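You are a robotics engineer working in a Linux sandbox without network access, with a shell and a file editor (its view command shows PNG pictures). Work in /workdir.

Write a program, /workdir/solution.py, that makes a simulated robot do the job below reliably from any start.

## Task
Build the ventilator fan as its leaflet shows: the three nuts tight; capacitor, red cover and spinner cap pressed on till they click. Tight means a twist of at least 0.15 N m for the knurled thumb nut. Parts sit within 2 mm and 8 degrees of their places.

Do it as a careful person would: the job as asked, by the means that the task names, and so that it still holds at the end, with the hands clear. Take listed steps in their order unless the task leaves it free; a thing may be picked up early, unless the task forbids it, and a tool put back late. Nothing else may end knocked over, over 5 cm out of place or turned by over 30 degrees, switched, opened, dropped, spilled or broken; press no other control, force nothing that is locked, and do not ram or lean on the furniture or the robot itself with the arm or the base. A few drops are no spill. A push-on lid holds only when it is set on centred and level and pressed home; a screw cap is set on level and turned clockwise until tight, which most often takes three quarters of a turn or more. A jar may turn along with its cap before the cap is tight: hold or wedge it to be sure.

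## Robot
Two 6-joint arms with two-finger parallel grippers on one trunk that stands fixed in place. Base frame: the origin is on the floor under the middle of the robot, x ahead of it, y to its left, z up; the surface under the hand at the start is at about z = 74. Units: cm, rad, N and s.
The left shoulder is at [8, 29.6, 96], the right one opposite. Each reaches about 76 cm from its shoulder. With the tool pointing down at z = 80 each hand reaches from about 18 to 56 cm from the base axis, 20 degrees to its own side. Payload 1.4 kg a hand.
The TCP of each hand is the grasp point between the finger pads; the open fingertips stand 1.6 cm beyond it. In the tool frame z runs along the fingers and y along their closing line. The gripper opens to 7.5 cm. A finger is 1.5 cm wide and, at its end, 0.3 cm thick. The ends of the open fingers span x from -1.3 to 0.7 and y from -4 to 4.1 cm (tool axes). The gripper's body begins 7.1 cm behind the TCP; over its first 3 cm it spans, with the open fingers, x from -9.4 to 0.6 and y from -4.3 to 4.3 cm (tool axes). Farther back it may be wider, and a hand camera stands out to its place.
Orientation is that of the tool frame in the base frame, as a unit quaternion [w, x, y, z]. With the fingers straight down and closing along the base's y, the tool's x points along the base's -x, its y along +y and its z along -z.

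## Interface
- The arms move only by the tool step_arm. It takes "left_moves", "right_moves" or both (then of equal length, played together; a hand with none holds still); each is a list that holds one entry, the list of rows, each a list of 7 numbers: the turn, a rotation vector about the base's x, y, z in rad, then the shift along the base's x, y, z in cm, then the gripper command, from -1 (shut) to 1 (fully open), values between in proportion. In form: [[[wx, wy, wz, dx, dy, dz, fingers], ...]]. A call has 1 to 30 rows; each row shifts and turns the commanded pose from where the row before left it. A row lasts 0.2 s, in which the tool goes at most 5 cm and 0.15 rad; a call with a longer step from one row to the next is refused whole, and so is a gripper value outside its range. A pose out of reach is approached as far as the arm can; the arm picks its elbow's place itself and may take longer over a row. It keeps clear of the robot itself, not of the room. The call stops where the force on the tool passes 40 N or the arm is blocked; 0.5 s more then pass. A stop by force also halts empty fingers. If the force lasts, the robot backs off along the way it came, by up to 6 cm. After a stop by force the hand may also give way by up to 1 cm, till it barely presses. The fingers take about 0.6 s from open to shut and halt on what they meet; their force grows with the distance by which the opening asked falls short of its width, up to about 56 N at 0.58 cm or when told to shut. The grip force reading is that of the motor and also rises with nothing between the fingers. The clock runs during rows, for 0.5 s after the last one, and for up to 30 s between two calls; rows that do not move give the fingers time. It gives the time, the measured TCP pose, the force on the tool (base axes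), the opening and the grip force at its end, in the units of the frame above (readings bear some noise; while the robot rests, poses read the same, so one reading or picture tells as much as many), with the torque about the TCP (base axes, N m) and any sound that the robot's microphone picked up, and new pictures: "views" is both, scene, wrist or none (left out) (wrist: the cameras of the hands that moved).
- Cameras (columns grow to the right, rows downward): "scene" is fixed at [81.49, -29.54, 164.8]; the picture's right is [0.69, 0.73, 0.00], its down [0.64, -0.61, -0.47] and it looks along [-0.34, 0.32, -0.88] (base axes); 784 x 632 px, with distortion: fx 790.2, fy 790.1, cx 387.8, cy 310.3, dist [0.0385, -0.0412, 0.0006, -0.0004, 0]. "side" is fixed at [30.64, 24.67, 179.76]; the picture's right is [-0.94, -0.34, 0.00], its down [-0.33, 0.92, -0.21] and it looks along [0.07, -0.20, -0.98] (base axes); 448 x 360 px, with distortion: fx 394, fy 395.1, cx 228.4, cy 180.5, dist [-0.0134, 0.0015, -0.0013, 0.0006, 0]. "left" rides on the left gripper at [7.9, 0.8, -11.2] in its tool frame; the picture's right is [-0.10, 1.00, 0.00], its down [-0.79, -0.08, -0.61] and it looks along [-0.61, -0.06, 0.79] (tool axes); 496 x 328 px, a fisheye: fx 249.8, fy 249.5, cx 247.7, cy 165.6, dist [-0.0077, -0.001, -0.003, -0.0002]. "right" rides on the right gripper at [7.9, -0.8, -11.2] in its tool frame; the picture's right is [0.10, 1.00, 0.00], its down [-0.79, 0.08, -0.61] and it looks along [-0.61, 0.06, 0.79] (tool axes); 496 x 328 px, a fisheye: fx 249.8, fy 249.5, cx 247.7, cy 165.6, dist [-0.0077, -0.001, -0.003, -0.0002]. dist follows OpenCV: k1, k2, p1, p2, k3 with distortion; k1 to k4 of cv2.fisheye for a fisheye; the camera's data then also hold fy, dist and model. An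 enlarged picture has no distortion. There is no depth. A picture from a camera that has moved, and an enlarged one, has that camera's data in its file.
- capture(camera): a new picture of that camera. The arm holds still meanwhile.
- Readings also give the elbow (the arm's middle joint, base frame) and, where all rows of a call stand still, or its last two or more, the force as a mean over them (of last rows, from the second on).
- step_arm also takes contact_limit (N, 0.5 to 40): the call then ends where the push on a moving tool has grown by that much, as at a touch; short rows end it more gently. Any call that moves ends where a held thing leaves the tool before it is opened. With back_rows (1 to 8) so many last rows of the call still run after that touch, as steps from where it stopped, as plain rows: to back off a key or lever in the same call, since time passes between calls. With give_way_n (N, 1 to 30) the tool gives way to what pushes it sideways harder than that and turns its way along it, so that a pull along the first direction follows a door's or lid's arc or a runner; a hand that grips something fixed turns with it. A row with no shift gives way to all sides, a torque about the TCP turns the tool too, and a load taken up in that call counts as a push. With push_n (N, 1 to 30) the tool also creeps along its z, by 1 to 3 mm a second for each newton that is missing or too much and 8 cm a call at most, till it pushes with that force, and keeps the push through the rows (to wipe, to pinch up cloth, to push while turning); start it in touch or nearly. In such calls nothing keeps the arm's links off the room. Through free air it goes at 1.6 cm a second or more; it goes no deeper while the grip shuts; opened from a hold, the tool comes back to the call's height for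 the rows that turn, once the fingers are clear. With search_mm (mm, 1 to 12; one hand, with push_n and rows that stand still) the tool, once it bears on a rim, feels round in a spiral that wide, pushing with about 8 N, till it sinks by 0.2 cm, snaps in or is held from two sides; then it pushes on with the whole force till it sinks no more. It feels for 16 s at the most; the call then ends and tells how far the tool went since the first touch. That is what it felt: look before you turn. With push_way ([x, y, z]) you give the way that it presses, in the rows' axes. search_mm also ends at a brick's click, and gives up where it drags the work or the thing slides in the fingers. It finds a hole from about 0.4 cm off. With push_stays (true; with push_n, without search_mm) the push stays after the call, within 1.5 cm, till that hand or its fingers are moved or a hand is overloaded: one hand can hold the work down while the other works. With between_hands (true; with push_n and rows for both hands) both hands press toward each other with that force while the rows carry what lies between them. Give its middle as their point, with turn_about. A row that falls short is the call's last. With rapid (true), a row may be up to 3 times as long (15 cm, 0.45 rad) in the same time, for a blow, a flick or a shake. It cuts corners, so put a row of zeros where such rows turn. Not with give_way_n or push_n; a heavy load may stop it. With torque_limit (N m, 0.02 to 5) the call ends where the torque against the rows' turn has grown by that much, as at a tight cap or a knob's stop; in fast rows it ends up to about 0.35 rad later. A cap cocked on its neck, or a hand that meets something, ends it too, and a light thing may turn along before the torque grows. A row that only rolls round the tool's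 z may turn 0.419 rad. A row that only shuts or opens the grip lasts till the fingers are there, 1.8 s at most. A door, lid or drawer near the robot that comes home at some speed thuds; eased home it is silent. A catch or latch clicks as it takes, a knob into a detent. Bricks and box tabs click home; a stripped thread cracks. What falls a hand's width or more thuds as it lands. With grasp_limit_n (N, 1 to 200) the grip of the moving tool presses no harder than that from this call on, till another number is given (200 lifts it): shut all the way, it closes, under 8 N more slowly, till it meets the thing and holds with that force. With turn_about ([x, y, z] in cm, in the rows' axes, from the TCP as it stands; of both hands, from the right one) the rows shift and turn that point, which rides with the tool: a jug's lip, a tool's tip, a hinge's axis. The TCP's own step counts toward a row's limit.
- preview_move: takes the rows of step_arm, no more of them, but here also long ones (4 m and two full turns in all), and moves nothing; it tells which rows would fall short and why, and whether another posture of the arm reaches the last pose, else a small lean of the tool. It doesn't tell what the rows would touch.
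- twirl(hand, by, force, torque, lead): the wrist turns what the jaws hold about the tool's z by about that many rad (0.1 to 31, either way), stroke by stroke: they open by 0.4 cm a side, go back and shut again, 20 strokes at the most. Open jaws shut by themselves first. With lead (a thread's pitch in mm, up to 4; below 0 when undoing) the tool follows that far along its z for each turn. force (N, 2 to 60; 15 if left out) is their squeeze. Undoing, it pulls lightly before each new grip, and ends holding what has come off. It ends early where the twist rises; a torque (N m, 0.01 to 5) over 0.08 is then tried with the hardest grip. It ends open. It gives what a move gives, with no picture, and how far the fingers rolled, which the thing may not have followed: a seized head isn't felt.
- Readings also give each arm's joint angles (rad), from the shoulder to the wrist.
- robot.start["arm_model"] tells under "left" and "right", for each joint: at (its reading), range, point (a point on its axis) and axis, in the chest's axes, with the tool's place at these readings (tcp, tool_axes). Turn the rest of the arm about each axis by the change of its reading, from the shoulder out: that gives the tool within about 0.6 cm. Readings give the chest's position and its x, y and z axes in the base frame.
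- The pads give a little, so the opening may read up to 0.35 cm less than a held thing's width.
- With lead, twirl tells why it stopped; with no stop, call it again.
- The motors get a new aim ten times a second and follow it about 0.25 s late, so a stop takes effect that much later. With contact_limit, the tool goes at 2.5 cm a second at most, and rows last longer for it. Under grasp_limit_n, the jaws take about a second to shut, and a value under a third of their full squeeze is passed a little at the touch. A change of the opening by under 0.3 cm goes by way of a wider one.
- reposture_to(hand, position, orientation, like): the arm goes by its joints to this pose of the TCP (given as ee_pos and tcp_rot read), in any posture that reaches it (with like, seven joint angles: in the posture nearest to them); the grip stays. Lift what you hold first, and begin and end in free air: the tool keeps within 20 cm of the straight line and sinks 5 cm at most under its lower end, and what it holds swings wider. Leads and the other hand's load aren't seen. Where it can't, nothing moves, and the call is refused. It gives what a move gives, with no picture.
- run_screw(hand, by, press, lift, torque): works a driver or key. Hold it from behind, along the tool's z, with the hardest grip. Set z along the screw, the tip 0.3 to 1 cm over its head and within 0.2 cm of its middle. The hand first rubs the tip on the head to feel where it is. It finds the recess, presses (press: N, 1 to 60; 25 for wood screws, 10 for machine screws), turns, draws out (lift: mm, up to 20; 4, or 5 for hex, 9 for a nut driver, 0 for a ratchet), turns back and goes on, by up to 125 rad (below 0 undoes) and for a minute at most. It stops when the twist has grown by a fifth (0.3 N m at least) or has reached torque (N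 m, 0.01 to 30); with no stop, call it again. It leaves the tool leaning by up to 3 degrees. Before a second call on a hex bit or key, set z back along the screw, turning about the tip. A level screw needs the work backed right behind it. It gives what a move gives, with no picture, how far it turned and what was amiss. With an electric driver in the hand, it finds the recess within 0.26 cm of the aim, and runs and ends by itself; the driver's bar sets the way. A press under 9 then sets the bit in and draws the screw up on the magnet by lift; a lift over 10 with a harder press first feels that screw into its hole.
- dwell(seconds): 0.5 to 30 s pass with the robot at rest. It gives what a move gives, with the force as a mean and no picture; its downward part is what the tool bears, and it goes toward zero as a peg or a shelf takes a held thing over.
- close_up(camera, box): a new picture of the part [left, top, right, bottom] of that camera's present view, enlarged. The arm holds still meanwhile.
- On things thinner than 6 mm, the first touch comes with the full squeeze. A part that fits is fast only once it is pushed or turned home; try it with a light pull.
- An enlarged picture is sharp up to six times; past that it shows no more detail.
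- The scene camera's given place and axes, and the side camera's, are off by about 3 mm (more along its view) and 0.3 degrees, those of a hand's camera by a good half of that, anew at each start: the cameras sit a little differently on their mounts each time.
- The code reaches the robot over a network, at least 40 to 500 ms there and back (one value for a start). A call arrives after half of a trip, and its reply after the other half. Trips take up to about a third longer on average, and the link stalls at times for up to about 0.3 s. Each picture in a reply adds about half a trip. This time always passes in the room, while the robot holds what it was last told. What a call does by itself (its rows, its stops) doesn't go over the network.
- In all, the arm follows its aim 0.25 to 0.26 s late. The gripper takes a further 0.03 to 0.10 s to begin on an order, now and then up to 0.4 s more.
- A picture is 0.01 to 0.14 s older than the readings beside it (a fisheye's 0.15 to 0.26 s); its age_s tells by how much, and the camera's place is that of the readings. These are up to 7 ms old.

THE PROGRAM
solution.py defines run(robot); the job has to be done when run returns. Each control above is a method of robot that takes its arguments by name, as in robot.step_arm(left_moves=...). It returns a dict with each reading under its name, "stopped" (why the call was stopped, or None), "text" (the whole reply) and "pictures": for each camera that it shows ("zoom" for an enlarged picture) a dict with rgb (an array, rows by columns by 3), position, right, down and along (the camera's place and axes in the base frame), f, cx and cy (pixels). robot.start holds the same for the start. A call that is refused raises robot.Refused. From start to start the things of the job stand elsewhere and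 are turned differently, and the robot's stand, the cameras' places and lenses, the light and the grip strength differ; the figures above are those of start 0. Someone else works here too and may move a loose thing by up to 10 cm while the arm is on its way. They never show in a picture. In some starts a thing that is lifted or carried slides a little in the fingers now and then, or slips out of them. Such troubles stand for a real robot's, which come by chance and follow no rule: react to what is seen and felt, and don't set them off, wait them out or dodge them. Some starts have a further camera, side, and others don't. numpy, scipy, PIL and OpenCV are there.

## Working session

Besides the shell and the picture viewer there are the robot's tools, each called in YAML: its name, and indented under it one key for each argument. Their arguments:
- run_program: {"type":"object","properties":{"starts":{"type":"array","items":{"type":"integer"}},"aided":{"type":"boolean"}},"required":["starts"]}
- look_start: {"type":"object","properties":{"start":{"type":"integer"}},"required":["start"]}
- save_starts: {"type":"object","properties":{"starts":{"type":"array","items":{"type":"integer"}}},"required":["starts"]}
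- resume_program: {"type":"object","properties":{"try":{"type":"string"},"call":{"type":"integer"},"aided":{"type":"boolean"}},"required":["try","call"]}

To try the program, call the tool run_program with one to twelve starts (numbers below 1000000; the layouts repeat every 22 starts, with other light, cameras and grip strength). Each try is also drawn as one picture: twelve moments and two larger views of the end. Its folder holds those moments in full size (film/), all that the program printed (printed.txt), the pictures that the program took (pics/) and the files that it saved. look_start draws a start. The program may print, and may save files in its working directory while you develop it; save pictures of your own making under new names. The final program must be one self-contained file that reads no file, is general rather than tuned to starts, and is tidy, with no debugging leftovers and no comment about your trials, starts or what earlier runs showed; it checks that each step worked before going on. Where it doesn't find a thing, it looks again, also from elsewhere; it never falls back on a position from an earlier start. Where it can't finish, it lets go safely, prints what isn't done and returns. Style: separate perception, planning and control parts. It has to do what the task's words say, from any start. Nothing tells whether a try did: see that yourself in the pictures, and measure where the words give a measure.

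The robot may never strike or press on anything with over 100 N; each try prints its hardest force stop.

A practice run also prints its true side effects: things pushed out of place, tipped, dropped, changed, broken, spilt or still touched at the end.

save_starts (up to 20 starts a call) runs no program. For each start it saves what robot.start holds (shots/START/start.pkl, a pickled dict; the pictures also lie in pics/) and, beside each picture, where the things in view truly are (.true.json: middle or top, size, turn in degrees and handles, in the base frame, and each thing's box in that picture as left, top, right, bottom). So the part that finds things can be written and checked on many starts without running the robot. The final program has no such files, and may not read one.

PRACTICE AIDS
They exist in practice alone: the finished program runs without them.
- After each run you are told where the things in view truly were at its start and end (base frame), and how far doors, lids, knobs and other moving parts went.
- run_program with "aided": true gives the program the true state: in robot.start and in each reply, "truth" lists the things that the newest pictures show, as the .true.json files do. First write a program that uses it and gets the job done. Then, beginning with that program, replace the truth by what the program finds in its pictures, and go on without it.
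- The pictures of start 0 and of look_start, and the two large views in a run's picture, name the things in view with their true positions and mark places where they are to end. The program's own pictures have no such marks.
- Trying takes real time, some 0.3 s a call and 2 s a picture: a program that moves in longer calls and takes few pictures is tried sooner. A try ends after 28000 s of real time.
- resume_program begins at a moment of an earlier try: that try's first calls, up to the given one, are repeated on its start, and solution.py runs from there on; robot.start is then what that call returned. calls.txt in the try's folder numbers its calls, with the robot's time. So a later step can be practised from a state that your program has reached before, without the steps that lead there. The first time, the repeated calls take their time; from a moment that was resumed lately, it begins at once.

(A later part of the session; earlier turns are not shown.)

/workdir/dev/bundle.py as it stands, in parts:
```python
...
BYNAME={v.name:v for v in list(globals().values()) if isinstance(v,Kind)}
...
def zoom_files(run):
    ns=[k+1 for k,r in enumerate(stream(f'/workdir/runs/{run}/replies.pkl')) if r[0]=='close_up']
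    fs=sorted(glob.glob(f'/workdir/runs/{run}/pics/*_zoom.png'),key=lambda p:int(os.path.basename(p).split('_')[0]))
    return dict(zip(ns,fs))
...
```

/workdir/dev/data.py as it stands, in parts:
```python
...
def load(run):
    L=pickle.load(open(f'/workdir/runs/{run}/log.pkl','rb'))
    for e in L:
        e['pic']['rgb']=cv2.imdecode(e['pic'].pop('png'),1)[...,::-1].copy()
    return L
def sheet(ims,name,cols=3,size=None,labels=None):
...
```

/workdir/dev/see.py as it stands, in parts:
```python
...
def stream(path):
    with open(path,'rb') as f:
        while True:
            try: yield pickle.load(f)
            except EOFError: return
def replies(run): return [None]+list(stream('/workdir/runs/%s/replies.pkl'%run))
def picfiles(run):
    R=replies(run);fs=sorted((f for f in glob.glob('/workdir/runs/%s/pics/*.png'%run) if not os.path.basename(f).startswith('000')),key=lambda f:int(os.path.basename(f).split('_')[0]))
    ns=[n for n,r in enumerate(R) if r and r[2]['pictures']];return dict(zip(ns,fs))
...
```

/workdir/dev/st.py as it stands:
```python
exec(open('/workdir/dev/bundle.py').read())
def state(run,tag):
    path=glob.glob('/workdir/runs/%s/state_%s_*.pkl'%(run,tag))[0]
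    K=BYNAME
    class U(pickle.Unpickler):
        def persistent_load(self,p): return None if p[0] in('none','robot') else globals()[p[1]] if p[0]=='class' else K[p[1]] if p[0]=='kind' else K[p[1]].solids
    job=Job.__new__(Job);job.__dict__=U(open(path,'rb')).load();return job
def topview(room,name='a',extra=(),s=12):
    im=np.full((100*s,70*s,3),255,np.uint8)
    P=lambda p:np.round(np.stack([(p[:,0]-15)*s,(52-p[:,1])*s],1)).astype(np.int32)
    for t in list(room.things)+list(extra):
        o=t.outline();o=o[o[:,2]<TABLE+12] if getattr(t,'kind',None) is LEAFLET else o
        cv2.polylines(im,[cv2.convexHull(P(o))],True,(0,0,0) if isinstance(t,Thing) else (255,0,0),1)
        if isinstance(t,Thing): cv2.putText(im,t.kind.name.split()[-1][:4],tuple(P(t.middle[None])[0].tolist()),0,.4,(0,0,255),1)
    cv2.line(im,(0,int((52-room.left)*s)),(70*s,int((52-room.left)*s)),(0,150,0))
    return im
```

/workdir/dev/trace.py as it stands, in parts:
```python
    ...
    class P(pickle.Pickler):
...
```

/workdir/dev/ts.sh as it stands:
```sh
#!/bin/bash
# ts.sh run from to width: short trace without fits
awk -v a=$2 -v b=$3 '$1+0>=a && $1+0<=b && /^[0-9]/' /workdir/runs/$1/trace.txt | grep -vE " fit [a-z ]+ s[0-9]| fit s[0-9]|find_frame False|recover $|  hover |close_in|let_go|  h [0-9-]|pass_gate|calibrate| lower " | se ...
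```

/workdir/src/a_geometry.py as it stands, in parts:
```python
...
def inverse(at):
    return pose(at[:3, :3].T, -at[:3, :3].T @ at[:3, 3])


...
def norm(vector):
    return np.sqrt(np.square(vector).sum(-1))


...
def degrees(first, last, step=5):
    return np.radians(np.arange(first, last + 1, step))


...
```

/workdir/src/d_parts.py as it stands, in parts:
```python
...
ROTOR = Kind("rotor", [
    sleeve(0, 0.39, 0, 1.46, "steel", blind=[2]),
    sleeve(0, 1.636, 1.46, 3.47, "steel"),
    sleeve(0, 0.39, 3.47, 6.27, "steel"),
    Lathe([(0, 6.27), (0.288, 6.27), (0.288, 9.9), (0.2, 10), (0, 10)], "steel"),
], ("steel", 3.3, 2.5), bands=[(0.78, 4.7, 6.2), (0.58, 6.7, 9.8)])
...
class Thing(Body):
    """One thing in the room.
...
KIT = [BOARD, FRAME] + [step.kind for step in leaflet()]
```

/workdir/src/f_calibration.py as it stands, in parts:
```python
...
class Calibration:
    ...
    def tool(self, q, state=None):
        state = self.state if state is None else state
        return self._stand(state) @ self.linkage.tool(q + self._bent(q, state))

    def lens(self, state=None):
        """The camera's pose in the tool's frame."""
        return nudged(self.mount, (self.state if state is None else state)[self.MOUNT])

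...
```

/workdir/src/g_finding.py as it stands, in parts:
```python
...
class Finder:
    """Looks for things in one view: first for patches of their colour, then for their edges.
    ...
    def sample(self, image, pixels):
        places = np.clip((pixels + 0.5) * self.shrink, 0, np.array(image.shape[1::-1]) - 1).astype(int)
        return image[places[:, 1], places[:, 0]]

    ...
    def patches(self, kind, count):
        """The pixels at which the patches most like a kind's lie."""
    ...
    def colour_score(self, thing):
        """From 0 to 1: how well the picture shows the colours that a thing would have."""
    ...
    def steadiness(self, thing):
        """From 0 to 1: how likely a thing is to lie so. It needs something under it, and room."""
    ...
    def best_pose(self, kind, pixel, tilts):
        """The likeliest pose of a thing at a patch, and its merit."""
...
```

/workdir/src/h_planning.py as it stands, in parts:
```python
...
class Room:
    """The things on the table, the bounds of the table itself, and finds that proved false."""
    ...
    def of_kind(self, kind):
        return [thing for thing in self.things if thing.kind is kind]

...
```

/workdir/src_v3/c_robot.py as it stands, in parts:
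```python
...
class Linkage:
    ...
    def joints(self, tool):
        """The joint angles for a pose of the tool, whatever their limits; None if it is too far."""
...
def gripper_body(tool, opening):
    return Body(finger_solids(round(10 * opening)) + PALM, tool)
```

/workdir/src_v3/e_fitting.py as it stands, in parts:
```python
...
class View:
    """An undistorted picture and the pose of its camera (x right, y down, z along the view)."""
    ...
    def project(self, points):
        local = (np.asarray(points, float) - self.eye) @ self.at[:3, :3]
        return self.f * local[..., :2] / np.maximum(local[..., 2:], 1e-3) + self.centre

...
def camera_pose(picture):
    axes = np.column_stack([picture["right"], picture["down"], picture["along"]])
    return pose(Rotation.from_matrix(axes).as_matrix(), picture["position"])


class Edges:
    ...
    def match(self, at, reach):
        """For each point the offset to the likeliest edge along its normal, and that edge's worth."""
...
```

```bash
cd /workdir && for r in 167 171 173; do echo == $r; dev/ts.sh 015_start$r 0 999 125 | grep -vE "^[0-9]+ (take|held|put_down|room|ROOM)|sweep \[(board|frame)|12 \[rotor\] -> \[\]|12 \[board.*"; done; grep -h "^12 .*room" runs/015_start167/trace.txt | sed 's/  */ /g'
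```

```text
== 167
0 survey
30 reconsider nut[56.2 7.5 75.2]
34 search L [56.2 7.47 75.9 ] 4.76 [nut] -> [nut[56.1 7.1 75.2]]
34 reconsider cap[41.5 29.9 74. ]
37 search L [41.46 29.86 75.01] 5.11 [spinner cap] -> [cap[41.5 29.6 74. ]]
54 !! step_arm None left hand out of reach, approached as far as the arm can: row 5 (row 5: the arm would meet the robot's bo
69 site_frame
89 !! step_arm stopped in row 3 (right hand): the force on the tool passed its limit at 42 N (the readings are from after the
94 errand Errand L bearing[72.6 17.6 74. ] cost 3.5 tilt49 w2.4 o4.0 cpu 48
95 !! step_arm None right hand out of reach, approached as far as the arm can: row 15 (row 15: joint 4 at its end (1 is at th
106 SETBACK the fingers missed the bearing
107 reconsider bearing[71.8 17.6 74. ]
109 search L [71.8 17.64 74.38] 4.60 [bearing] -> []
110 errand Raking L bearing[72.8 17.2 74. ] cost 2.9 tilt54 w0.0 o0.0 cpu 51
110 rake Raking L bearing[72.8 17.2 74. ] cost 2.9 tilt54 w0.0 o0.0
112 SETBACK the bearing is not where it was
113 reconsider bearing[72.8 17.2 74. ]
115 search L [72.78 17.23 74.38] 4.60 [bearing] -> []
116 errand Raking L bearing[72.7 17.2 74. ] cost 3.3 tilt54 w0.0 o0.0 cpu 54
116 rake Raking L bearing[72.7 17.2 74. ] cost 3.3 tilt54 w0.0 o0.0
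118 SETBACK the bearing is not where it was
118 GAVE UP bearing
120 survey
132 reconsider rotor[39.9 -9.2 83.4] T148
134 search R [38.57 -6.95 79.15] 9.64 [rotor] -> []
136 search R [38.57 -6.95 79.15] 13 [rotor] -> []
138 search R [38.57 -6.95 79.15] 9.64 [rotor] -> []
140 search R [38.57 -6.95 79.15] 13 [rotor] -> []
140 survey
151 sweep [rotor]
183 !! step_arm None left hand out of reach, approached as far as the arm can: row 4 (row 4: the arm would meet the robot's b
185 !! step_arm None left hand out of reach, approached as far as the arm can: row 1 (row 1: the arm would meet the robot's b
187 survey
199 reconsider rotor[39.9 -9.2 83.4] T148
201 search R [38.56 -6.95 79.15] 9.64 [rotor] -> []
203 search R [38.56 -6.95 79.15] 13 [rotor] -> []
205 search R [38.56 -6.95 79.15] 9.64 [rotor] -> []
207 search R [38.56 -6.95 79.15] 13 [rotor] -> []
207 survey
218 sweep [rotor]
250 !! step_arm None left hand out of reach, approached as far as the arm can: row 4 (row 4: the arm would meet the robot's b
252 !! step_arm None left hand out of reach, approached as far as the arm can: row 1 (row 1: the arm would meet the robot's b
254 survey
266 reconsider rotor[39.9 -9.2 83.4] T148
268 search R [38.57 -6.95 79.15] 9.64 [rotor] -> []
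270 search R [38.57 -6.95 79.15] 13 [rotor] -> []
272 search R [38.57 -6.95 79.15] 9.64 [rotor] -> []
274 search R [38.57 -6.95 79.15] 13 [rotor] -> []
274 survey
285 sweep [rotor]
317 !! step_arm None left hand out of reach, approached as far as the arm can: row 4 (row 4: the arm would meet the robot's b
319 !! step_arm None left hand out of reach, approached as far as the arm can: row 1 (row 1: the arm would meet the robot's b
321 GAVE UP rotor
== 171
0 survey
30 reconsider tube[40.6 7.2 74. ]
34 search L [40.62 7.22 76. ] 5.60 [tube] -> [tube[40.6 6.9 74. ]]
34 reconsider nut[52. 9.8 75.2]
37 search L [52.02 9.82 75.9 ] 4.76 [nut] -> [nut[51.8 9.8 75.2]]
37 reconsider spacer[40.6 10.1 75.2]
39 search L [40.62 10.1 75.7 ] 4.25 [nylon spacer] -> []
40 reconsider carrier[61. 26.9 73.9]
43 search L [61.05 26.93 74.94] 5.26 [fuse carrier] -> [carrier[60.6 26.6 73.9]]
43 reconsider cap[70.3 23.5 74. ]
46 search L [70.29 23.46 75.01] 5.11 [spinner cap] -> [cap[69.8 22.4 74. ]]
46 reconsider nut[38.5 25.5 74.6] T55
49 search L [38.07 25.85 74.99] 4.76 [nut] -> []
59 reconsider bearing[46.3 25.4 74.9] T50
62 search L [46.34 25.7 75.21] 4.60 [bearing] -> [bearing[46.3 25.5 74.8] T49]
62 site_frame
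97 errand Errand L bearing[46.3 25.5 74.8] T49 cost 3.5 tilt24 w2.4 o3.4 cpu 25
101 SETBACK no good grip on the bearing
102 errand Errand L nut[38.6 25.2 74.6] T54 cost 0.9 tilt19 w2.2 o3.8 cpu 34
119 errand Errand L nut[36.5 33.8 74. ] cost 0.2 tilt0 w2.2 o3.8 cpu 43
135 errand Errand L nut[43.9 35.5 74. ] cost 0.2 tilt0 w2.2 o3.8 cpu 53
153 errand Errand L nut[36.4 32.5 74. ] cost 0.2 tilt0 w2.2 o3.8 cpu 61
171 errand Errand L nut[43.9 34. 74. ] cost 0.2 tilt0 w2.2 o3.8 cpu 70
189 errand Errand L bearing[54.9 14.7 75.2] cost 1.6 tilt9 w2.4 o4.0 cpu 79
209 errand Errand L bearing[46.5 25.4 74.7] T45 cost 3.5 tilt5 w2.4 o4.0 cpu 81
226 errand Errand L cap[69.8 22.4 74. ] cost 2.5 tilt40 w2.2 o3.8 cpu 85
228 SETBACK the spinner cap is not where it was
229 reconsider cap[69.8 22.4 74. ]
231 search L [69.84 22.36 75.01] 5.11 [spinner cap] -> []
232 errand Errand L cap[70. 22.5 74. ] cost 3.5 tilt40 w2.2 o3.8 cpu 86
234 SETBACK the spinner cap is not where it was
235 reconsider cap[70. 22.5 74. ]
238 search L [70.03 22.51 75.01] 5.11 [spinner cap] -> [cap[69.7 22.6 75.7] T179]
238 errand Errand L carrier[60.6 26.6 73.9] cost 4.3 tilt14 w1.2 o2.2 cpu 91
242 SETBACK no good grip on the fuse carrier
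242 GAVE UP spinner cap
== 173
0 survey
30 reconsider tube[51.9 8.5 75.2]
34 search L [51.86 8.49 77.2 ] 5.60 [tube] -> [tube[51.6 8.2 75.2]]
34 reconsider spacer[40.2 9.2 75.2]
37 search L [40.15 9.21 75.7 ] 4.25 [nylon spacer] -> [spacer[40.2 9. 75.2]]
37 reconsider cap[35.6 -2. 74. ]
41 search R [35.56 -1.99 75.01] 5.11 [spinner cap] -> [cap[35.7 -2. 74. ]]
41 reconsider carrier[69.3 9.6 74.5] T90
45 search L [70.29 9.86 74.54] 5.26 [fuse carrier] -> [carrier[69.1 9.4 74.5] T90]
45 reconsider stator[47.8 -25.4 74. ]
49 search R [47.84 -25.38 75.9 ] 7.90 [stator] -> [stator[47.9 -25.2 74. ]]
70 !! step_arm None left hand out of reach, approached as far as the arm can: row 5 (row 5: the arm would meet the robot's bo
76 reconsider tube[64.2 13.8 75.8] T90
79 search L [64.59 15.76 75.8 ] 5.60 [tube] -> [tube[66.6 17.9 74. ]]
79 reconsider tube[66.6 17.9 74. ]
82 search L [66.59 17.94 76. ] 5.60 [tube] -> [tube[66.7 17.8 74. ]]
82 site_frame
118 errand Errand L rotor[69.9 17.4 74. ] cost 2.3 tilt45 w0.6 o2.2 cpu 37
138 errand Errand R propeller[65.9 -4.5 74. ] cost 1.5 tilt45 w3.0 o4.6 cpu 40
155 errand Raking L carrier[69.1 9.4 74.5] T90 cost 7.8 tilt62 w0.0 o0.0 cpu 43
155 rake Raking L carrier[69.1 9.4 74.5] T90 cost 7.8 tilt62 w0.0 o0.0
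159 SETBACK no good grip on the fuse carrier
160 errand Errand L tube[66.7 17.8 74. ] cost 4.7 tilt34 w1.2 o2.8 cpu 48
178 errand Raking L carrier[69.1 9.4 74.5] T90 cost 7.0 tilt58 w0.0 o0.0 cpu 51
178 rake Raking L carrier[69.1 9.4 74.5] T90 cost 7.0 tilt58 w0.0 o0.0
181 SETBACK no good grip on the fuse carrier
183 GAVE UP fuse carrier
183 fit step:bearing
184 !! step_arm None heard: thud
191 set_in Fitting L bearing[33.8 9.5 75.3] cost 2.6 tilt0 w2.4 o4.0
203 misfit -> 0.05 0.00
203 secure -> True
203 DONE bearing cpu 64
203 fit step:rotor
205 SETBACK the rotor is not where it was
206 fit step:rotor
206 reconsider rotor[38.1 34.1 74. ]
208 search L [38.12 34.05 79. ] 9.64 [rotor] -> []
210 search L [38.12 34.05 79. ] 13 [rotor] -> []
212 search L [38.12 34.05 79. ] 9.64 [rotor] -> []
214 search L [38.12 34.05 79. ] 13 [rotor] -> []
214 survey
226 reconsider rotor[70.9 4.9 75.6] T89
229 search L [65.91 4.93 75.63] 9.64 [rotor] -> []
242 set_in Fitting L rotor[70.3 4.5 76.2] T87 cost 2.2 tilt54 w0.8 o2.4
256 wiggle 6
257 wiggle 9
269 wiggle 6
270 wiggle 9
287 misfit -> -0.16 0.00
287 secure -> True
287 DONE rotor cpu 80
287 fit step:spinner cap
296 set_in Fitting R cap[37.5 -22.9 75.4] cost 0.0 tilt0 w2.2 o3.8
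306 wiggle 6
307 wiggle 9
308 push 14 2.40
310 z 86.27 F [-0.7, -0.9, 8.3]
310 push 22 2.40
312 z 86.22 F [-6.0, -8.5, 9.9]
312 push 30 2.40
314 z 81.59 F [-0.6, -6.9, 6.6]
314 press_in -> True
319 misfit -> None
319 secure -> False
319 survey
330 SETBACK the spinner cap is not in its place
330 fit step:spinner cap
330 reconsider cap[30.4 -9.3 75.8] T90
333 search R [30.37 -10.28 75.8 ] 5.11 [spinner cap] -> [cap[30.5 -9.5 74.7]]
337 SETBACK the spinner cap is not where it was
12 5 room frame[49.7 -6.9 74. ] board[52.3 15.2 73.9] leaflet[72.7 -8.1 74. ] propeller[65. -5.3 74. ] shield[ 50.4 -37.6 74. ] stator[ 23.6 -16.3 74. ] tube[38. 1.5 74. ] tube[42.4 4.4 74. ] collar[23.8 -4.4 74. ] cover[ 65.1 -18.9 73.8] nut[53. 26.2 74. ] nut[56.2 7.5 75.2]? tube[62.5 29.3 74. ] capacitor[33.4 16.8 74. ] spacer[62.3 3.7 74. ] nut[40.9 15. 75.2] bearing[72.6 17.6 74. ] carrier[59.1 20.9 75.1] cap[41.5 29.9 74. ]? bearing[32.8 2.3 74. ] missing [rotor]
```

```bash
cd /workdir && cat > dev/see2.py <<'E'
exec(open('/workdir/dev/see.py').read().split("if __name__")[0])
ims=[];labs=[]
for a in sys.argv[2:]:
    run,ns=a.split(':');run=[r for r in sorted(os.listdir('/workdir/runs')) if r.endswith('_start'+run)][-1];P=picfiles(run)
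    for n in ns.split(','): ims.append(cv2.imread(P[int(n)])[...,::-1]);labs.append(run.split('start')[1]+':'+n)
cols=int(sys.argv[1]);sheet(ims,'see',cols,1280//cols,labs)
E
python dev/see2.py 5 157:49 164:34,109,111,117 166:39,42,45,46,50,55,180 167:109,112,115 171:39,49,228,231,238
```

```text
(no output)
```

View /workdir/v/see.jpg

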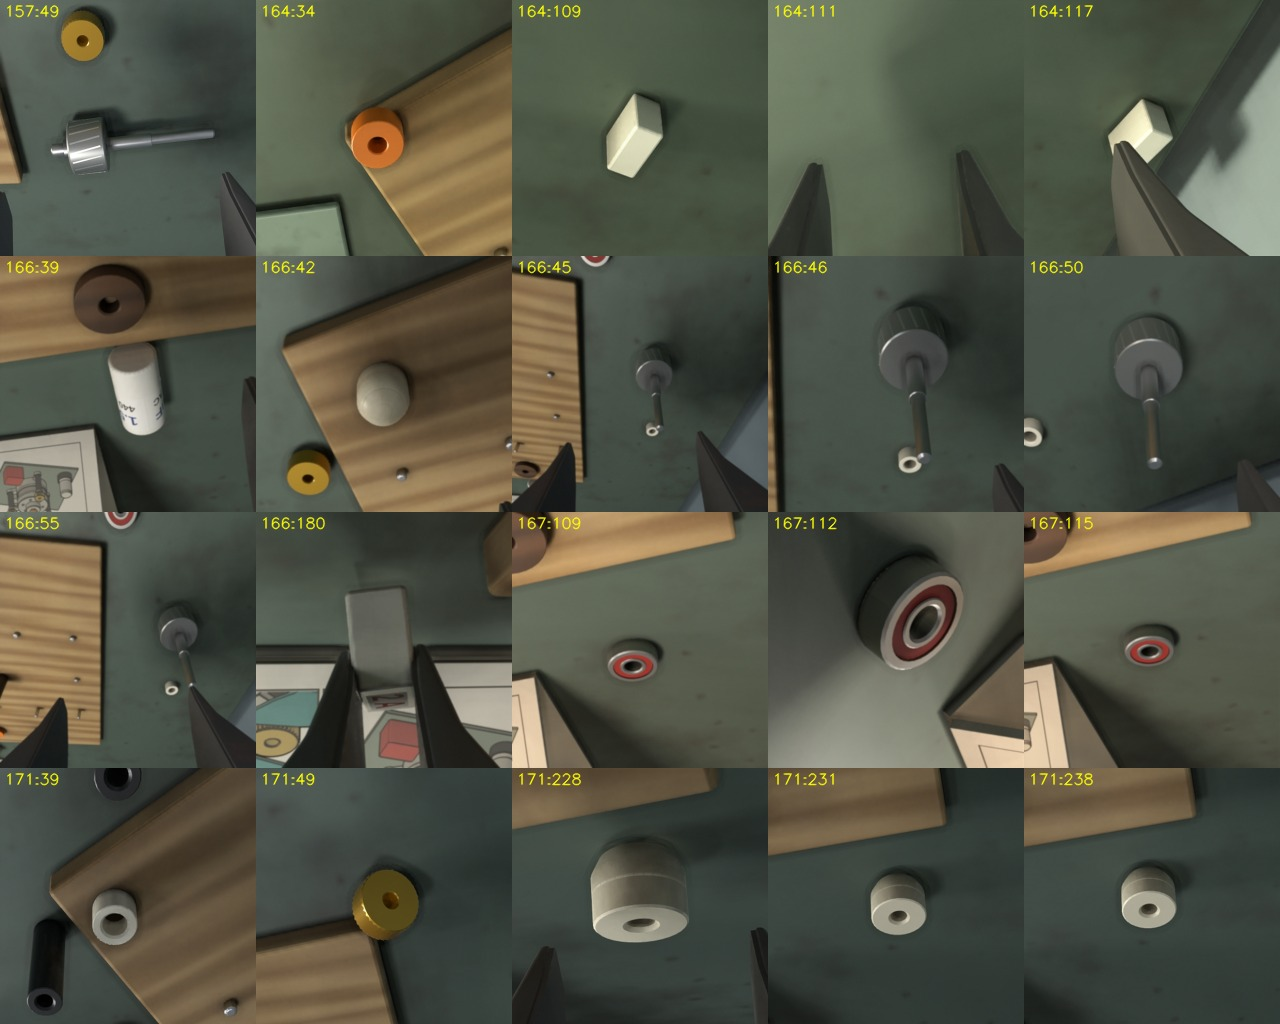

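```bash
cd /workdir && cat > dev/srch.py <<'E'
# replays the hand searches of a run
exec(open('/workdir/dev/st.py').read())
import re
def cases(run):
    R=[None]+list(stream(f'/workdir/runs/{run}/replies.pkl'));files=zoom_files(run);out=[]
    sts=sorted((int(p[:-4].split('_')[-1]),os.path.basename(p).split('_')[1]) for p in glob.glob(f'/workdir/runs/{run}/state_*.pkl'))
    jobs={t:state(run,t) for n,t in sts}
    for l in open(f'/workdir/runs/{run}/trace.txt'):
        m=re.match(r'(\d+) \d+ +search ([LR]) \[([^\]]*)\] ([\d.]+) \[([^\]]*)\] -> \[(.*)\]',l)
        if not m: continue
        n=int(m[1]);p=np.array(m[3].split(),float);r=float(m[4]);kinds=[BYNAME[k] for k in m[5].split(',')]
        while R[n-1][0]=='close_up' and r!=13 or R[n][0]!='close_up': n-=1
        if r==13 and m[6]: n-=1
        job=jobs[min(sts,key=lambda s:abs(s[0]-n))[1]];arm=job.arms[m[2]=='R']
        pict={**R[n][2]['pictures']['zoom'],'rgb':cv2.imread(files[n])[...,::-1].copy()}
        q=arm.linkage.joints(camera_pose(pict)@inverse(arm.calibration.mount));tool=arm.calibration.tool(q)
        k=n
        while arm.side+'_gripper_width' not in R[k][2]: k-=1
        out.append(dict(run=run[-3:],n=n,pic=pict,cam=tool@arm.calibration.lens(),tool=tool,w=R[k][2][arm.side+'_gripper_width'],point=p,r=r,kinds=[k.name for k in kinds],found=m[6],things=[(t.kind.name,t.at) for t in job.room.things]))
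    return out
def build(c):
    room=Room();kinds=[BYNAME[k] for k in c['kinds']];room.things=[Thing(BYNAME[k],at) for k,at in c['things']]
    if len(kinds)==1:
        same=room.of_kind(kinds[0]);same.sort(key=lambda t:norm(t.middle-c['point']))
        if len(same)==KIT.count(kinds[0]): room.things.remove(same[0])
    return View(c['pic'],c['cam']),room,kinds,gripper_body(c['tool'],c['w'])
def load_cases(): return pickle.load(open('/workdir/dev/cases.pkl','rb'))
def case(run,n): return [c for c in load_cases() if c['run']==str(run) and c['n']==n][0]
if __name__=='__main__':
    C=[c for r in sorted(glob.glob('/workdir/runs/015_*')) for c in cases(os.path.basename(r))]
    pickle.dump(C,open('/workdir/dev/cases.pkl','wb'));print(len(C),sum(c['r']<12 for c in C))
E
export OPENBLAS_NUM_THREADS=1; python dev/srch.py; cat > /tmp/a.py <<'E'
exec(open('/workdir/dev/srch.py').read().split("if __name__")[0])
CS=load_cases();ims=[];labs=[]
for run,n in [(157,48),(157,237),(166,38),(166,41),(166,45),(166,55),(167,109),(171,38),(171,48),(171,231)]:
    c=min((c for c in CS if c['run']==str(run)),key=lambda c:abs(c['n']-n));view,room,kinds,hand=build(c);kind=kinds[0] if len(kinds)==1 else ROTOR;F_=Finder(view,room,hand)
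    px=view.project(c['point']) if c['r']<12 else view.project(np.array([44.3,40.1,76.5]));P=F_.patches(kind,6)
    t,m=F_.best_pose(kind,P[0] if len(P) else px,[0,90,180])
    print(run,c['n'],kind.name,'hue',F_.sample(F_.hues,px[None])[0],'patches',[p.round() for p in P][:3],'exp',px.round(),'merit %.2f'%m,*(['col %.2f steady %.1f tilt %d'%(F_.colour_score(t),F_.steadiness(t),np.degrees(t.tilt)),t.middle] if t else []))
    ims+=[view.rgb,(255*cv2.resize(F_.likeness(kind.patch[0]),view.rgb.shape[1::-1])).astype(np.uint8)];labs+=['%d:%d'%(run,c['n']),'']
sheet(ims,'a',6,210,labs)
E
python /tmp/a.py
```

```text
Traceback (most recent call last):
  File "/workdir/dev/srch.py", line 30, in <module>
    C=[c for r in sorted(glob.glob('/workdir/runs/015_*')) for c in cases(os.path.basename(r))]
                                                                    ~~~~~^^^^^^^^^^^^^^^^^^^^^
  File "/workdir/dev/srch.py", line 16, in cases
    q=arm.linkage.joints(camera_pose(pict)@inverse(arm.calibration.mount));tool=arm.calibration.tool(q)
                                                                                ~~~~~~~~~~~~~~~~~~~~^^^
  File "/workdir/src/f_calibration.py", line 31, in tool
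    return self._stand(state) @ self.linkage.tool(q + self._bent(q, state))
                                                      ~~~~~~~~~~^^^^^^^^^^
  File "/workdir/src/f_calibration.py", line 24, in _bent
    return state[self.OFFSETS] + np.r_[0, state[self.SAG] * self.linkage.loads(q), 0, 0]
                                                            ~~~~~~~~~~~~~~~~~~^^^
  File "/workdir/src/c_robot.py", line 58, in loads
    tool, points = self.chain(q)
                   ~~~~~~~~~~^^^
  File "/workdir/src/c_robot.py", line 27, in chain
    swivel = rot([0, 0, -self.sign * q[0]])
                                     ~^^^
TypeError: 'NoneType' object is not subscriptable
Traceback (most recent call last):
  File "/tmp/a.py", line 2, in <module>
    CS=load_cases();ims=[];labs=[]
  File "<string>", line 27, in load_cases
FileNotFoundError: [Errno 2] No such file or directory: '/workdir/dev/cases.pkl'
```

View /workdir/v/a.jpg

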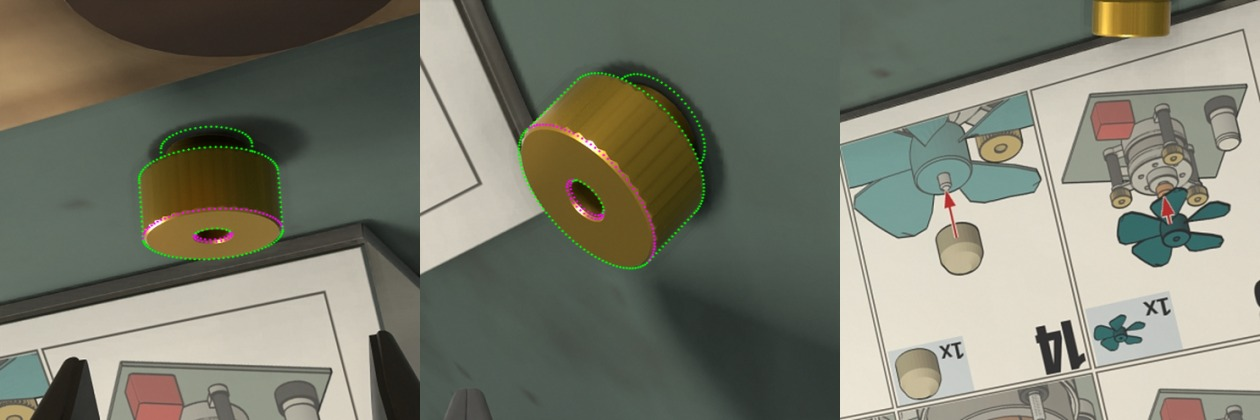

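```bash
cd /workdir && cat src/e_fitting.py
```

```text
# ======================================================================================
# Perception: pictures, and models fitted to their edges
# ======================================================================================

class View:
    """An undistorted picture and the pose of its camera (x right, y down, z along the view)."""

    def __init__(self, picture, at=None):
        self.rgb, self.f = picture["rgb"], picture["f"]
        self.centre = np.array([picture["cx"], picture["cy"]])
        self.size = np.array(self.rgb.shape[1::-1])
        self.at = camera_pose(picture) if at is None else at
        self.tensors = {}

    @property
    def eye(self):
        return self.at[:3, 3]

    def project(self, points):
        local = (np.asarray(points, float) - self.eye) @ self.at[:3, :3]
        return self.f * local[..., :2] / np.maximum(local[..., 2:], 1e-3) + self.centre

    def rays(self, pixels):
        flat = (np.asarray(pixels, float) - self.centre) / self.f
        return unit(flat @ self.at[:3, :2].T + self.at[:3, 2])

    def at_height(self, pixels, z):
        rays = self.rays(pixels)
        return self.eye + rays * ((z - self.eye[2]) / rays[..., 2:])

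    def shows(self, pixels, margin=3):
        return ((pixels >= margin) & (pixels < self.size - 1 - margin)).all(-1)

    def scale(self, point):
        """Pixels for each cm at a point."""
        return self.f / max((point - self.eye) @ self.at[:3, 2], 1.0)

    def around(self, pixel, half, most=np.inf):
        """The part of the view round a pixel, made smaller where it would be over so many pixels wide."""
        low = np.clip(np.round(pixel - half), 0, self.size - 32).astype(int)
        (left, top), (right, bottom) = low, np.maximum(pixel + half, low + 32).astype(int)
        scale = min(1.0, most / (2 * half))
        rgb = cv2.resize(self.rgb[top:bottom, left:right], None, fx=scale, fy=scale, interpolation=cv2.INTER_AREA)
        cx, cy = (self.centre - low + 0.5) * scale - 0.5
        return View({"rgb": rgb, "f": self.f * scale, "cx": cx, "cy": cy}, self.at)

    def tensor(self, blur):
        """The structure tensor of the colour gradients, and the brightness around."""
        if blur not in self.tensors:
            image = cv2.GaussianBlur(self.rgb.astype(np.float32), (0, 0), blur)
            grey = cv2.transform(image, np.full((1, 3), 1 / 3))
            image = cv2.transform(image, 1.8 * np.eye(3) - 0.8 / 3)
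            gx, gy = (cv2.Sobel(image, cv2.CV_32F, *d, scale=blur / 8) for d in ((1, 0), (0, 1)))
            products = [cv2.transform(p, np.full((1, 3), 1 / 3)) for p in (gx * gx, gx * gy, gy * gy)]
            self.tensors[blur] = cv2.merge(products + [cv2.GaussianBlur(grey, (0, 0), 2 * blur) + 24])
        return self.tensors[blur]

    def edge_strength(self, pixels, normals, blur):
        """The step in colour across the normals, and its worth from 0 to 1.

        pixels has one row of places for each normal.
        """
        pixels = pixels.astype(np.float32)
        xx, xy, yy, level = cv2.split(cv2.remap(self.tensor(blur), pixels, None, cv2.INTER_LINEAR))
        nx, ny = normals.astype(np.float32).T[..., None]
        across = xx * nx * nx + 2 * xy * nx * ny + yy * ny * ny
        step = np.sqrt(np.maximum(across - 4 * (xx + yy - across), 0))
        return step, step / (step + 0.07 * level + 1e-6)


def camera_pose(picture):
    axes = np.column_stack([picture["right"], picture["down"], picture["along"]])
    return pose(Rotation.from_matrix(axes).as_matrix(), picture["position"])


class Edges:
    """Points on the edges of a body that one view shows, in the body's own frame."""

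    def __init__(self, view, body, others=(), pitch=6.0):
        self.view = view
        spacing = pitch / view.scale(body.at[:3, 3])
        eye = carry(inverse(body.at), view.eye)
        found = [edge for solid in body.solids for edge in solid.edges(eye, spacing)]
        points, tangents, weights = (np.concatenate(column) for column in zip(*found))
        keep = weights > 0
        points, tangents, weights = points[keep], tangents[keep], weights[keep]
        world = carry(body.at, points)
        rays, lengths = unit(world - view.eye), norm(world - view.eye)
        keep = body.cast(view.eye, rays)[0] > lengths - 0.12
        whole = weights[keep].sum()
        keep &= view.shows(view.project(world))
        for other in others:
            keep[keep] = other.cast(view.eye, rays[keep])[0] > lengths[keep] - 0.12
        self.points, self.tangents, self.weights = points[keep], tangents[keep], weights[keep]
        self.share = self.weights.sum() / max(whole, 1e-9)

    def in_picture(self, at):
        world = carry(at, self.points)
        pixels = self.view.project(world)
        along = unit(self.view.project(world + 0.01 * self.tangents @ at[:3, :3].T) - pixels)
        return world, pixels, along[:, ::-1] * [1, -1]

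    def match(self, at, reach):
        """For each point the offset to the likeliest edge along its normal, and that edge's worth."""
        world, pixels, normals = self.in_picture(at)
        blur = 0.9 if reach < 5 else 1.6
        stride = max(1.0, reach / 8)
        offsets = np.arange(-int(2 * reach / stride) - 1, int(2 * reach / stride) + 2) * stride
        step, worth = self.view.edge_strength(pixels[:, None] + offsets[:, None] * normals[:, None], normals, blur)
        before, here, after = step[:, :-2], step[:, 1:-1], step[:, 2:]
        worth = worth[:, 1:-1] * ((here >= before) & (here > after))
        best = (worth * np.exp(-0.5 * (offsets[1:-1] / reach) ** 2)).argmax(1)
        pick = np.arange(len(best)), best
        bend = np.minimum(before[pick] - 2 * here[pick] + after[pick], -1e-9)
        fraction = np.clip(0.5 * (before[pick] - after[pick]) / bend, -0.5, 0.5)
        return world, normals, offsets[1:-1][best] + stride * fraction, worth[pick]

    def score(self, at, tolerance=1.5):
        """From 0 to 1: how well the picture bears the edges out."""
        if not len(self.points):
            return 0.0
        _, _, offsets, worth = self.match(at, tolerance)
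        return float((self.weights * worth * np.exp(-0.5 * (offsets / tolerance) ** 2)).sum() / self.weights.sum())

    def best_shifts(self, at, reach, count=1):
        """The shifts in the picture, up to reach pixels, at which the edges fit best."""
        _, pixels, normals = self.in_picture(at)
        some = slice(None, None, max(1, len(pixels) // 160))
        pixels, normals, weights = pixels[some], normals[some], self.weights[some]
        steps = np.arange(-int(reach / 3), int(reach / 3) + 1) * 3.0
        shifts = np.stack(np.meshgrid(steps, steps), -1).reshape(-1, 2)
        scores = weights @ self.view.edge_strength(pixels[:, None] + shifts, normals, 1.6)[1] / weights.sum()
        found = []
        for _ in range(count):
            best = scores.argmax()
            found.append((scores[best], shifts[best]))
            scores[norm(shifts - shifts[best]) < 8] = -1
        return found


class Fit:
    def __init__(self, at, score, share, spread):
        self.at, self.score, self.share, self.spread = at, score, share, spread


def fit_pose(view, body, spread, others=(), reach=8.0):
    """Moves a body till its edges lie on those of the picture, no farther than its spread makes likely."""
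    at, stiffness = body.at, np.linalg.inv(spread)
    radii = [radius for radius in reach * 0.7 ** np.arange(12) if radius > 1.6] + [1.5, 1.5]
    for step, radius in enumerate(radii):
        if step in (0, len(radii) // 2):
            edges = Edges(view, Body(body.solids, at), others)
            if len(edges.points) < 6:
                return Fit(at, 0.0, 0.0, spread)
        world, normals, offsets, worth = edges.match(at, radius)
        local = (world - view.eye) @ view.at[:3, :3]
        depth = local[:, 2:]
        slopes = np.hstack([normals, -(normals * local[:, :2]).sum(1, keepdims=True) / depth])
        slopes = slopes * view.f / depth @ view.at[:3, :3].T
        slopes = np.hstack([slopes, np.cross(world - at[:3, 3], slopes)])
        away, move = offset_between(body.at, at), np.zeros(6)
        for _ in range(4):
            misses = (offsets - slopes @ move) / (0.6 * radius)
            trust = edges.weights * worth ** 2 / (1 + misses ** 2) ** 2 / (2 + radius ** 2)
            system = slopes.T * trust @ slopes + stiffness
            move = np.linalg.solve(system, slopes.T @ (trust * offsets) - stiffness @ away)
        at = nudged(at, move)
    return Fit(at, edges.score(at), edges.share, np.linalg.inv(system))


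def search_pose(view, body, spread, others=()):
    """As fit_pose, for a body that may appear many pixels off."""
    edges = Edges(view, body, others)
    if len(edges.points) < 8:
        return Fit(body.at, 0.0, 0.0, spread)
    middle = carry(body.at, edges.points.mean(0))
    moves = np.vstack([np.eye(3), np.cross(np.eye(3), middle - body.at[:3, 3])])
    slopes = (view.project(middle + 0.01 * moves) - view.project(middle)).T / 0.01
    in_picture = slopes @ spread @ slopes.T
    reach = np.clip(3 * np.sqrt(np.linalg.eigvalsh(in_picture)[-1]), 9, 130)
    starts = [nudged(body.at, spread @ slopes.T @ np.linalg.solve(in_picture, shift))
              for _, shift in edges.best_shifts(body.at, reach, 3)]
    fits = [fit_pose(view, Body(body.solids, start), spread, others) for start in starts]
    return max(fits, key=lambda fit: fit.score * min(1, fit.share / edges.share))
```

```bash
cd /workdir && python - <<'E'
s=open('dev/srch.py').read()
s=s.replace("""        q=arm.linkage.joints(camera_pose(pict)@inverse(arm.calibration.mount));tool=arm.calibration.tool(q)
        k=n
        while arm.side+'_gripper_width' not in R[k][2]: k-=1
""","""        k=n
        while arm.side+'_gripper_width' not in R[k][2]: k-=1
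        q=arm.linkage.joints(camera_pose(pict)@inverse(arm.calibration.mount))
        if q is None: print('no q',run,n,R[n][1]);continue
        tool=arm.calibration.tool(q)
""")
s=s.replace("        while R[n-1][0]=='close_up' and r!=13 or R[n][0]!='close_up': n-=1\n        if r==13 and m[6]: n-=1\n","        while R[n-1][0]=='close_up' and r!=13 and R[n-1][1]['camera']==R[n][1]['camera'] and not (n-1 in used) or R[n][0]!='close_up': n-=1\n        if r==13 and m[6]: n-=1\n        used|=set(range(n,int(m[1])+1))\n").replace("out=[]\n    sts","out=[];used=set()\n    sts")
open('dev/srch.py','w').write(s)
E
export OPENBLAS_NUM_THREADS=1; python dev/srch.py; python /tmp/a.py
```

```text
311 106
157 48 rotor hue [0.61 0.11 0.09] patches [array([186., 330.]), array([311., 311.]), array([ 62., 234.])] exp [246. 325.] merit 0.19 col 0.73 steady 0.8 tilt 90 [61.48 31.06 75.64]
157 237 nut hue [-0.15  0.06 -0.12] patches [array([433.,  77.]), array([207., 136.]), array([  5., 183.])] exp [236. 272.] merit 0.04 col 0.46 steady 0.8 tilt 89 [63.23 18.06 76.26]
166 39 capacitor hue [ 0.9   0.19 -0.05] patches [] exp [247. 274.] merit 0.24 col 0.61 steady 0.8 tilt 89 [68.56 26.46 75.25]
166 42 spinner cap hue [ 0.58  0.22 -0.16] patches [array([  5., 286.]), array([146.,  52.]), array([157., 484.])] exp [238. 293.] merit 0.01 col 0.45 steady 0.8 tilt 90 [40.  16.2 75.1]
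166 45 rotor hue [ 0.01 -0.01  0.  ] patches [array([277., 233.]), array([277., 329.]), array([85., 25.])] exp [257. 264.] merit 0.16 col 0.60 steady 1.0 tilt 0 [43.72 40.85 79.  ]
166 55 rotor hue [-0.3   0.14 -0.02] patches [array([3., 3.]), array([162.,  18.]), array([230., 170.])] exp [329. 235.] merit 0.08 col 0.64 steady 0.8 tilt 89 [34.24 28.05 75.64]
167 109 bearing hue [-0.7   0.09 -0.18] patches [array([ 5., 51.])] exp [244. 260.] merit 0.01 col 0.09 steady 1.0 tilt 0 [62.17 15.71 75.6 ]
171 39 nylon spacer hue [ 0.48  0.22 -0.15] patches [array([229., 290.]), array([219.,  56.]), array([168., 382.])] exp [233. 283.] merit 0.11 col 0.20 steady 1.0 tilt 0 [40.6   9.86 75.68]
171 48 nut hue [-0.95  0.51 -0.81] patches [array([235., 286.])] exp [246. 291.] merit 0.22 col 0.90 steady 1.0 tilt 0 [38.06 25.68 74.71]
171 231 spinner cap hue [ 0.64  0.22 -0.15] patches [array([ 44., 220.])] exp [245. 268.] merit 0.02 col 0.25 steady 0.8 tilt 90 [67.36 19.68 75.1 ]
```

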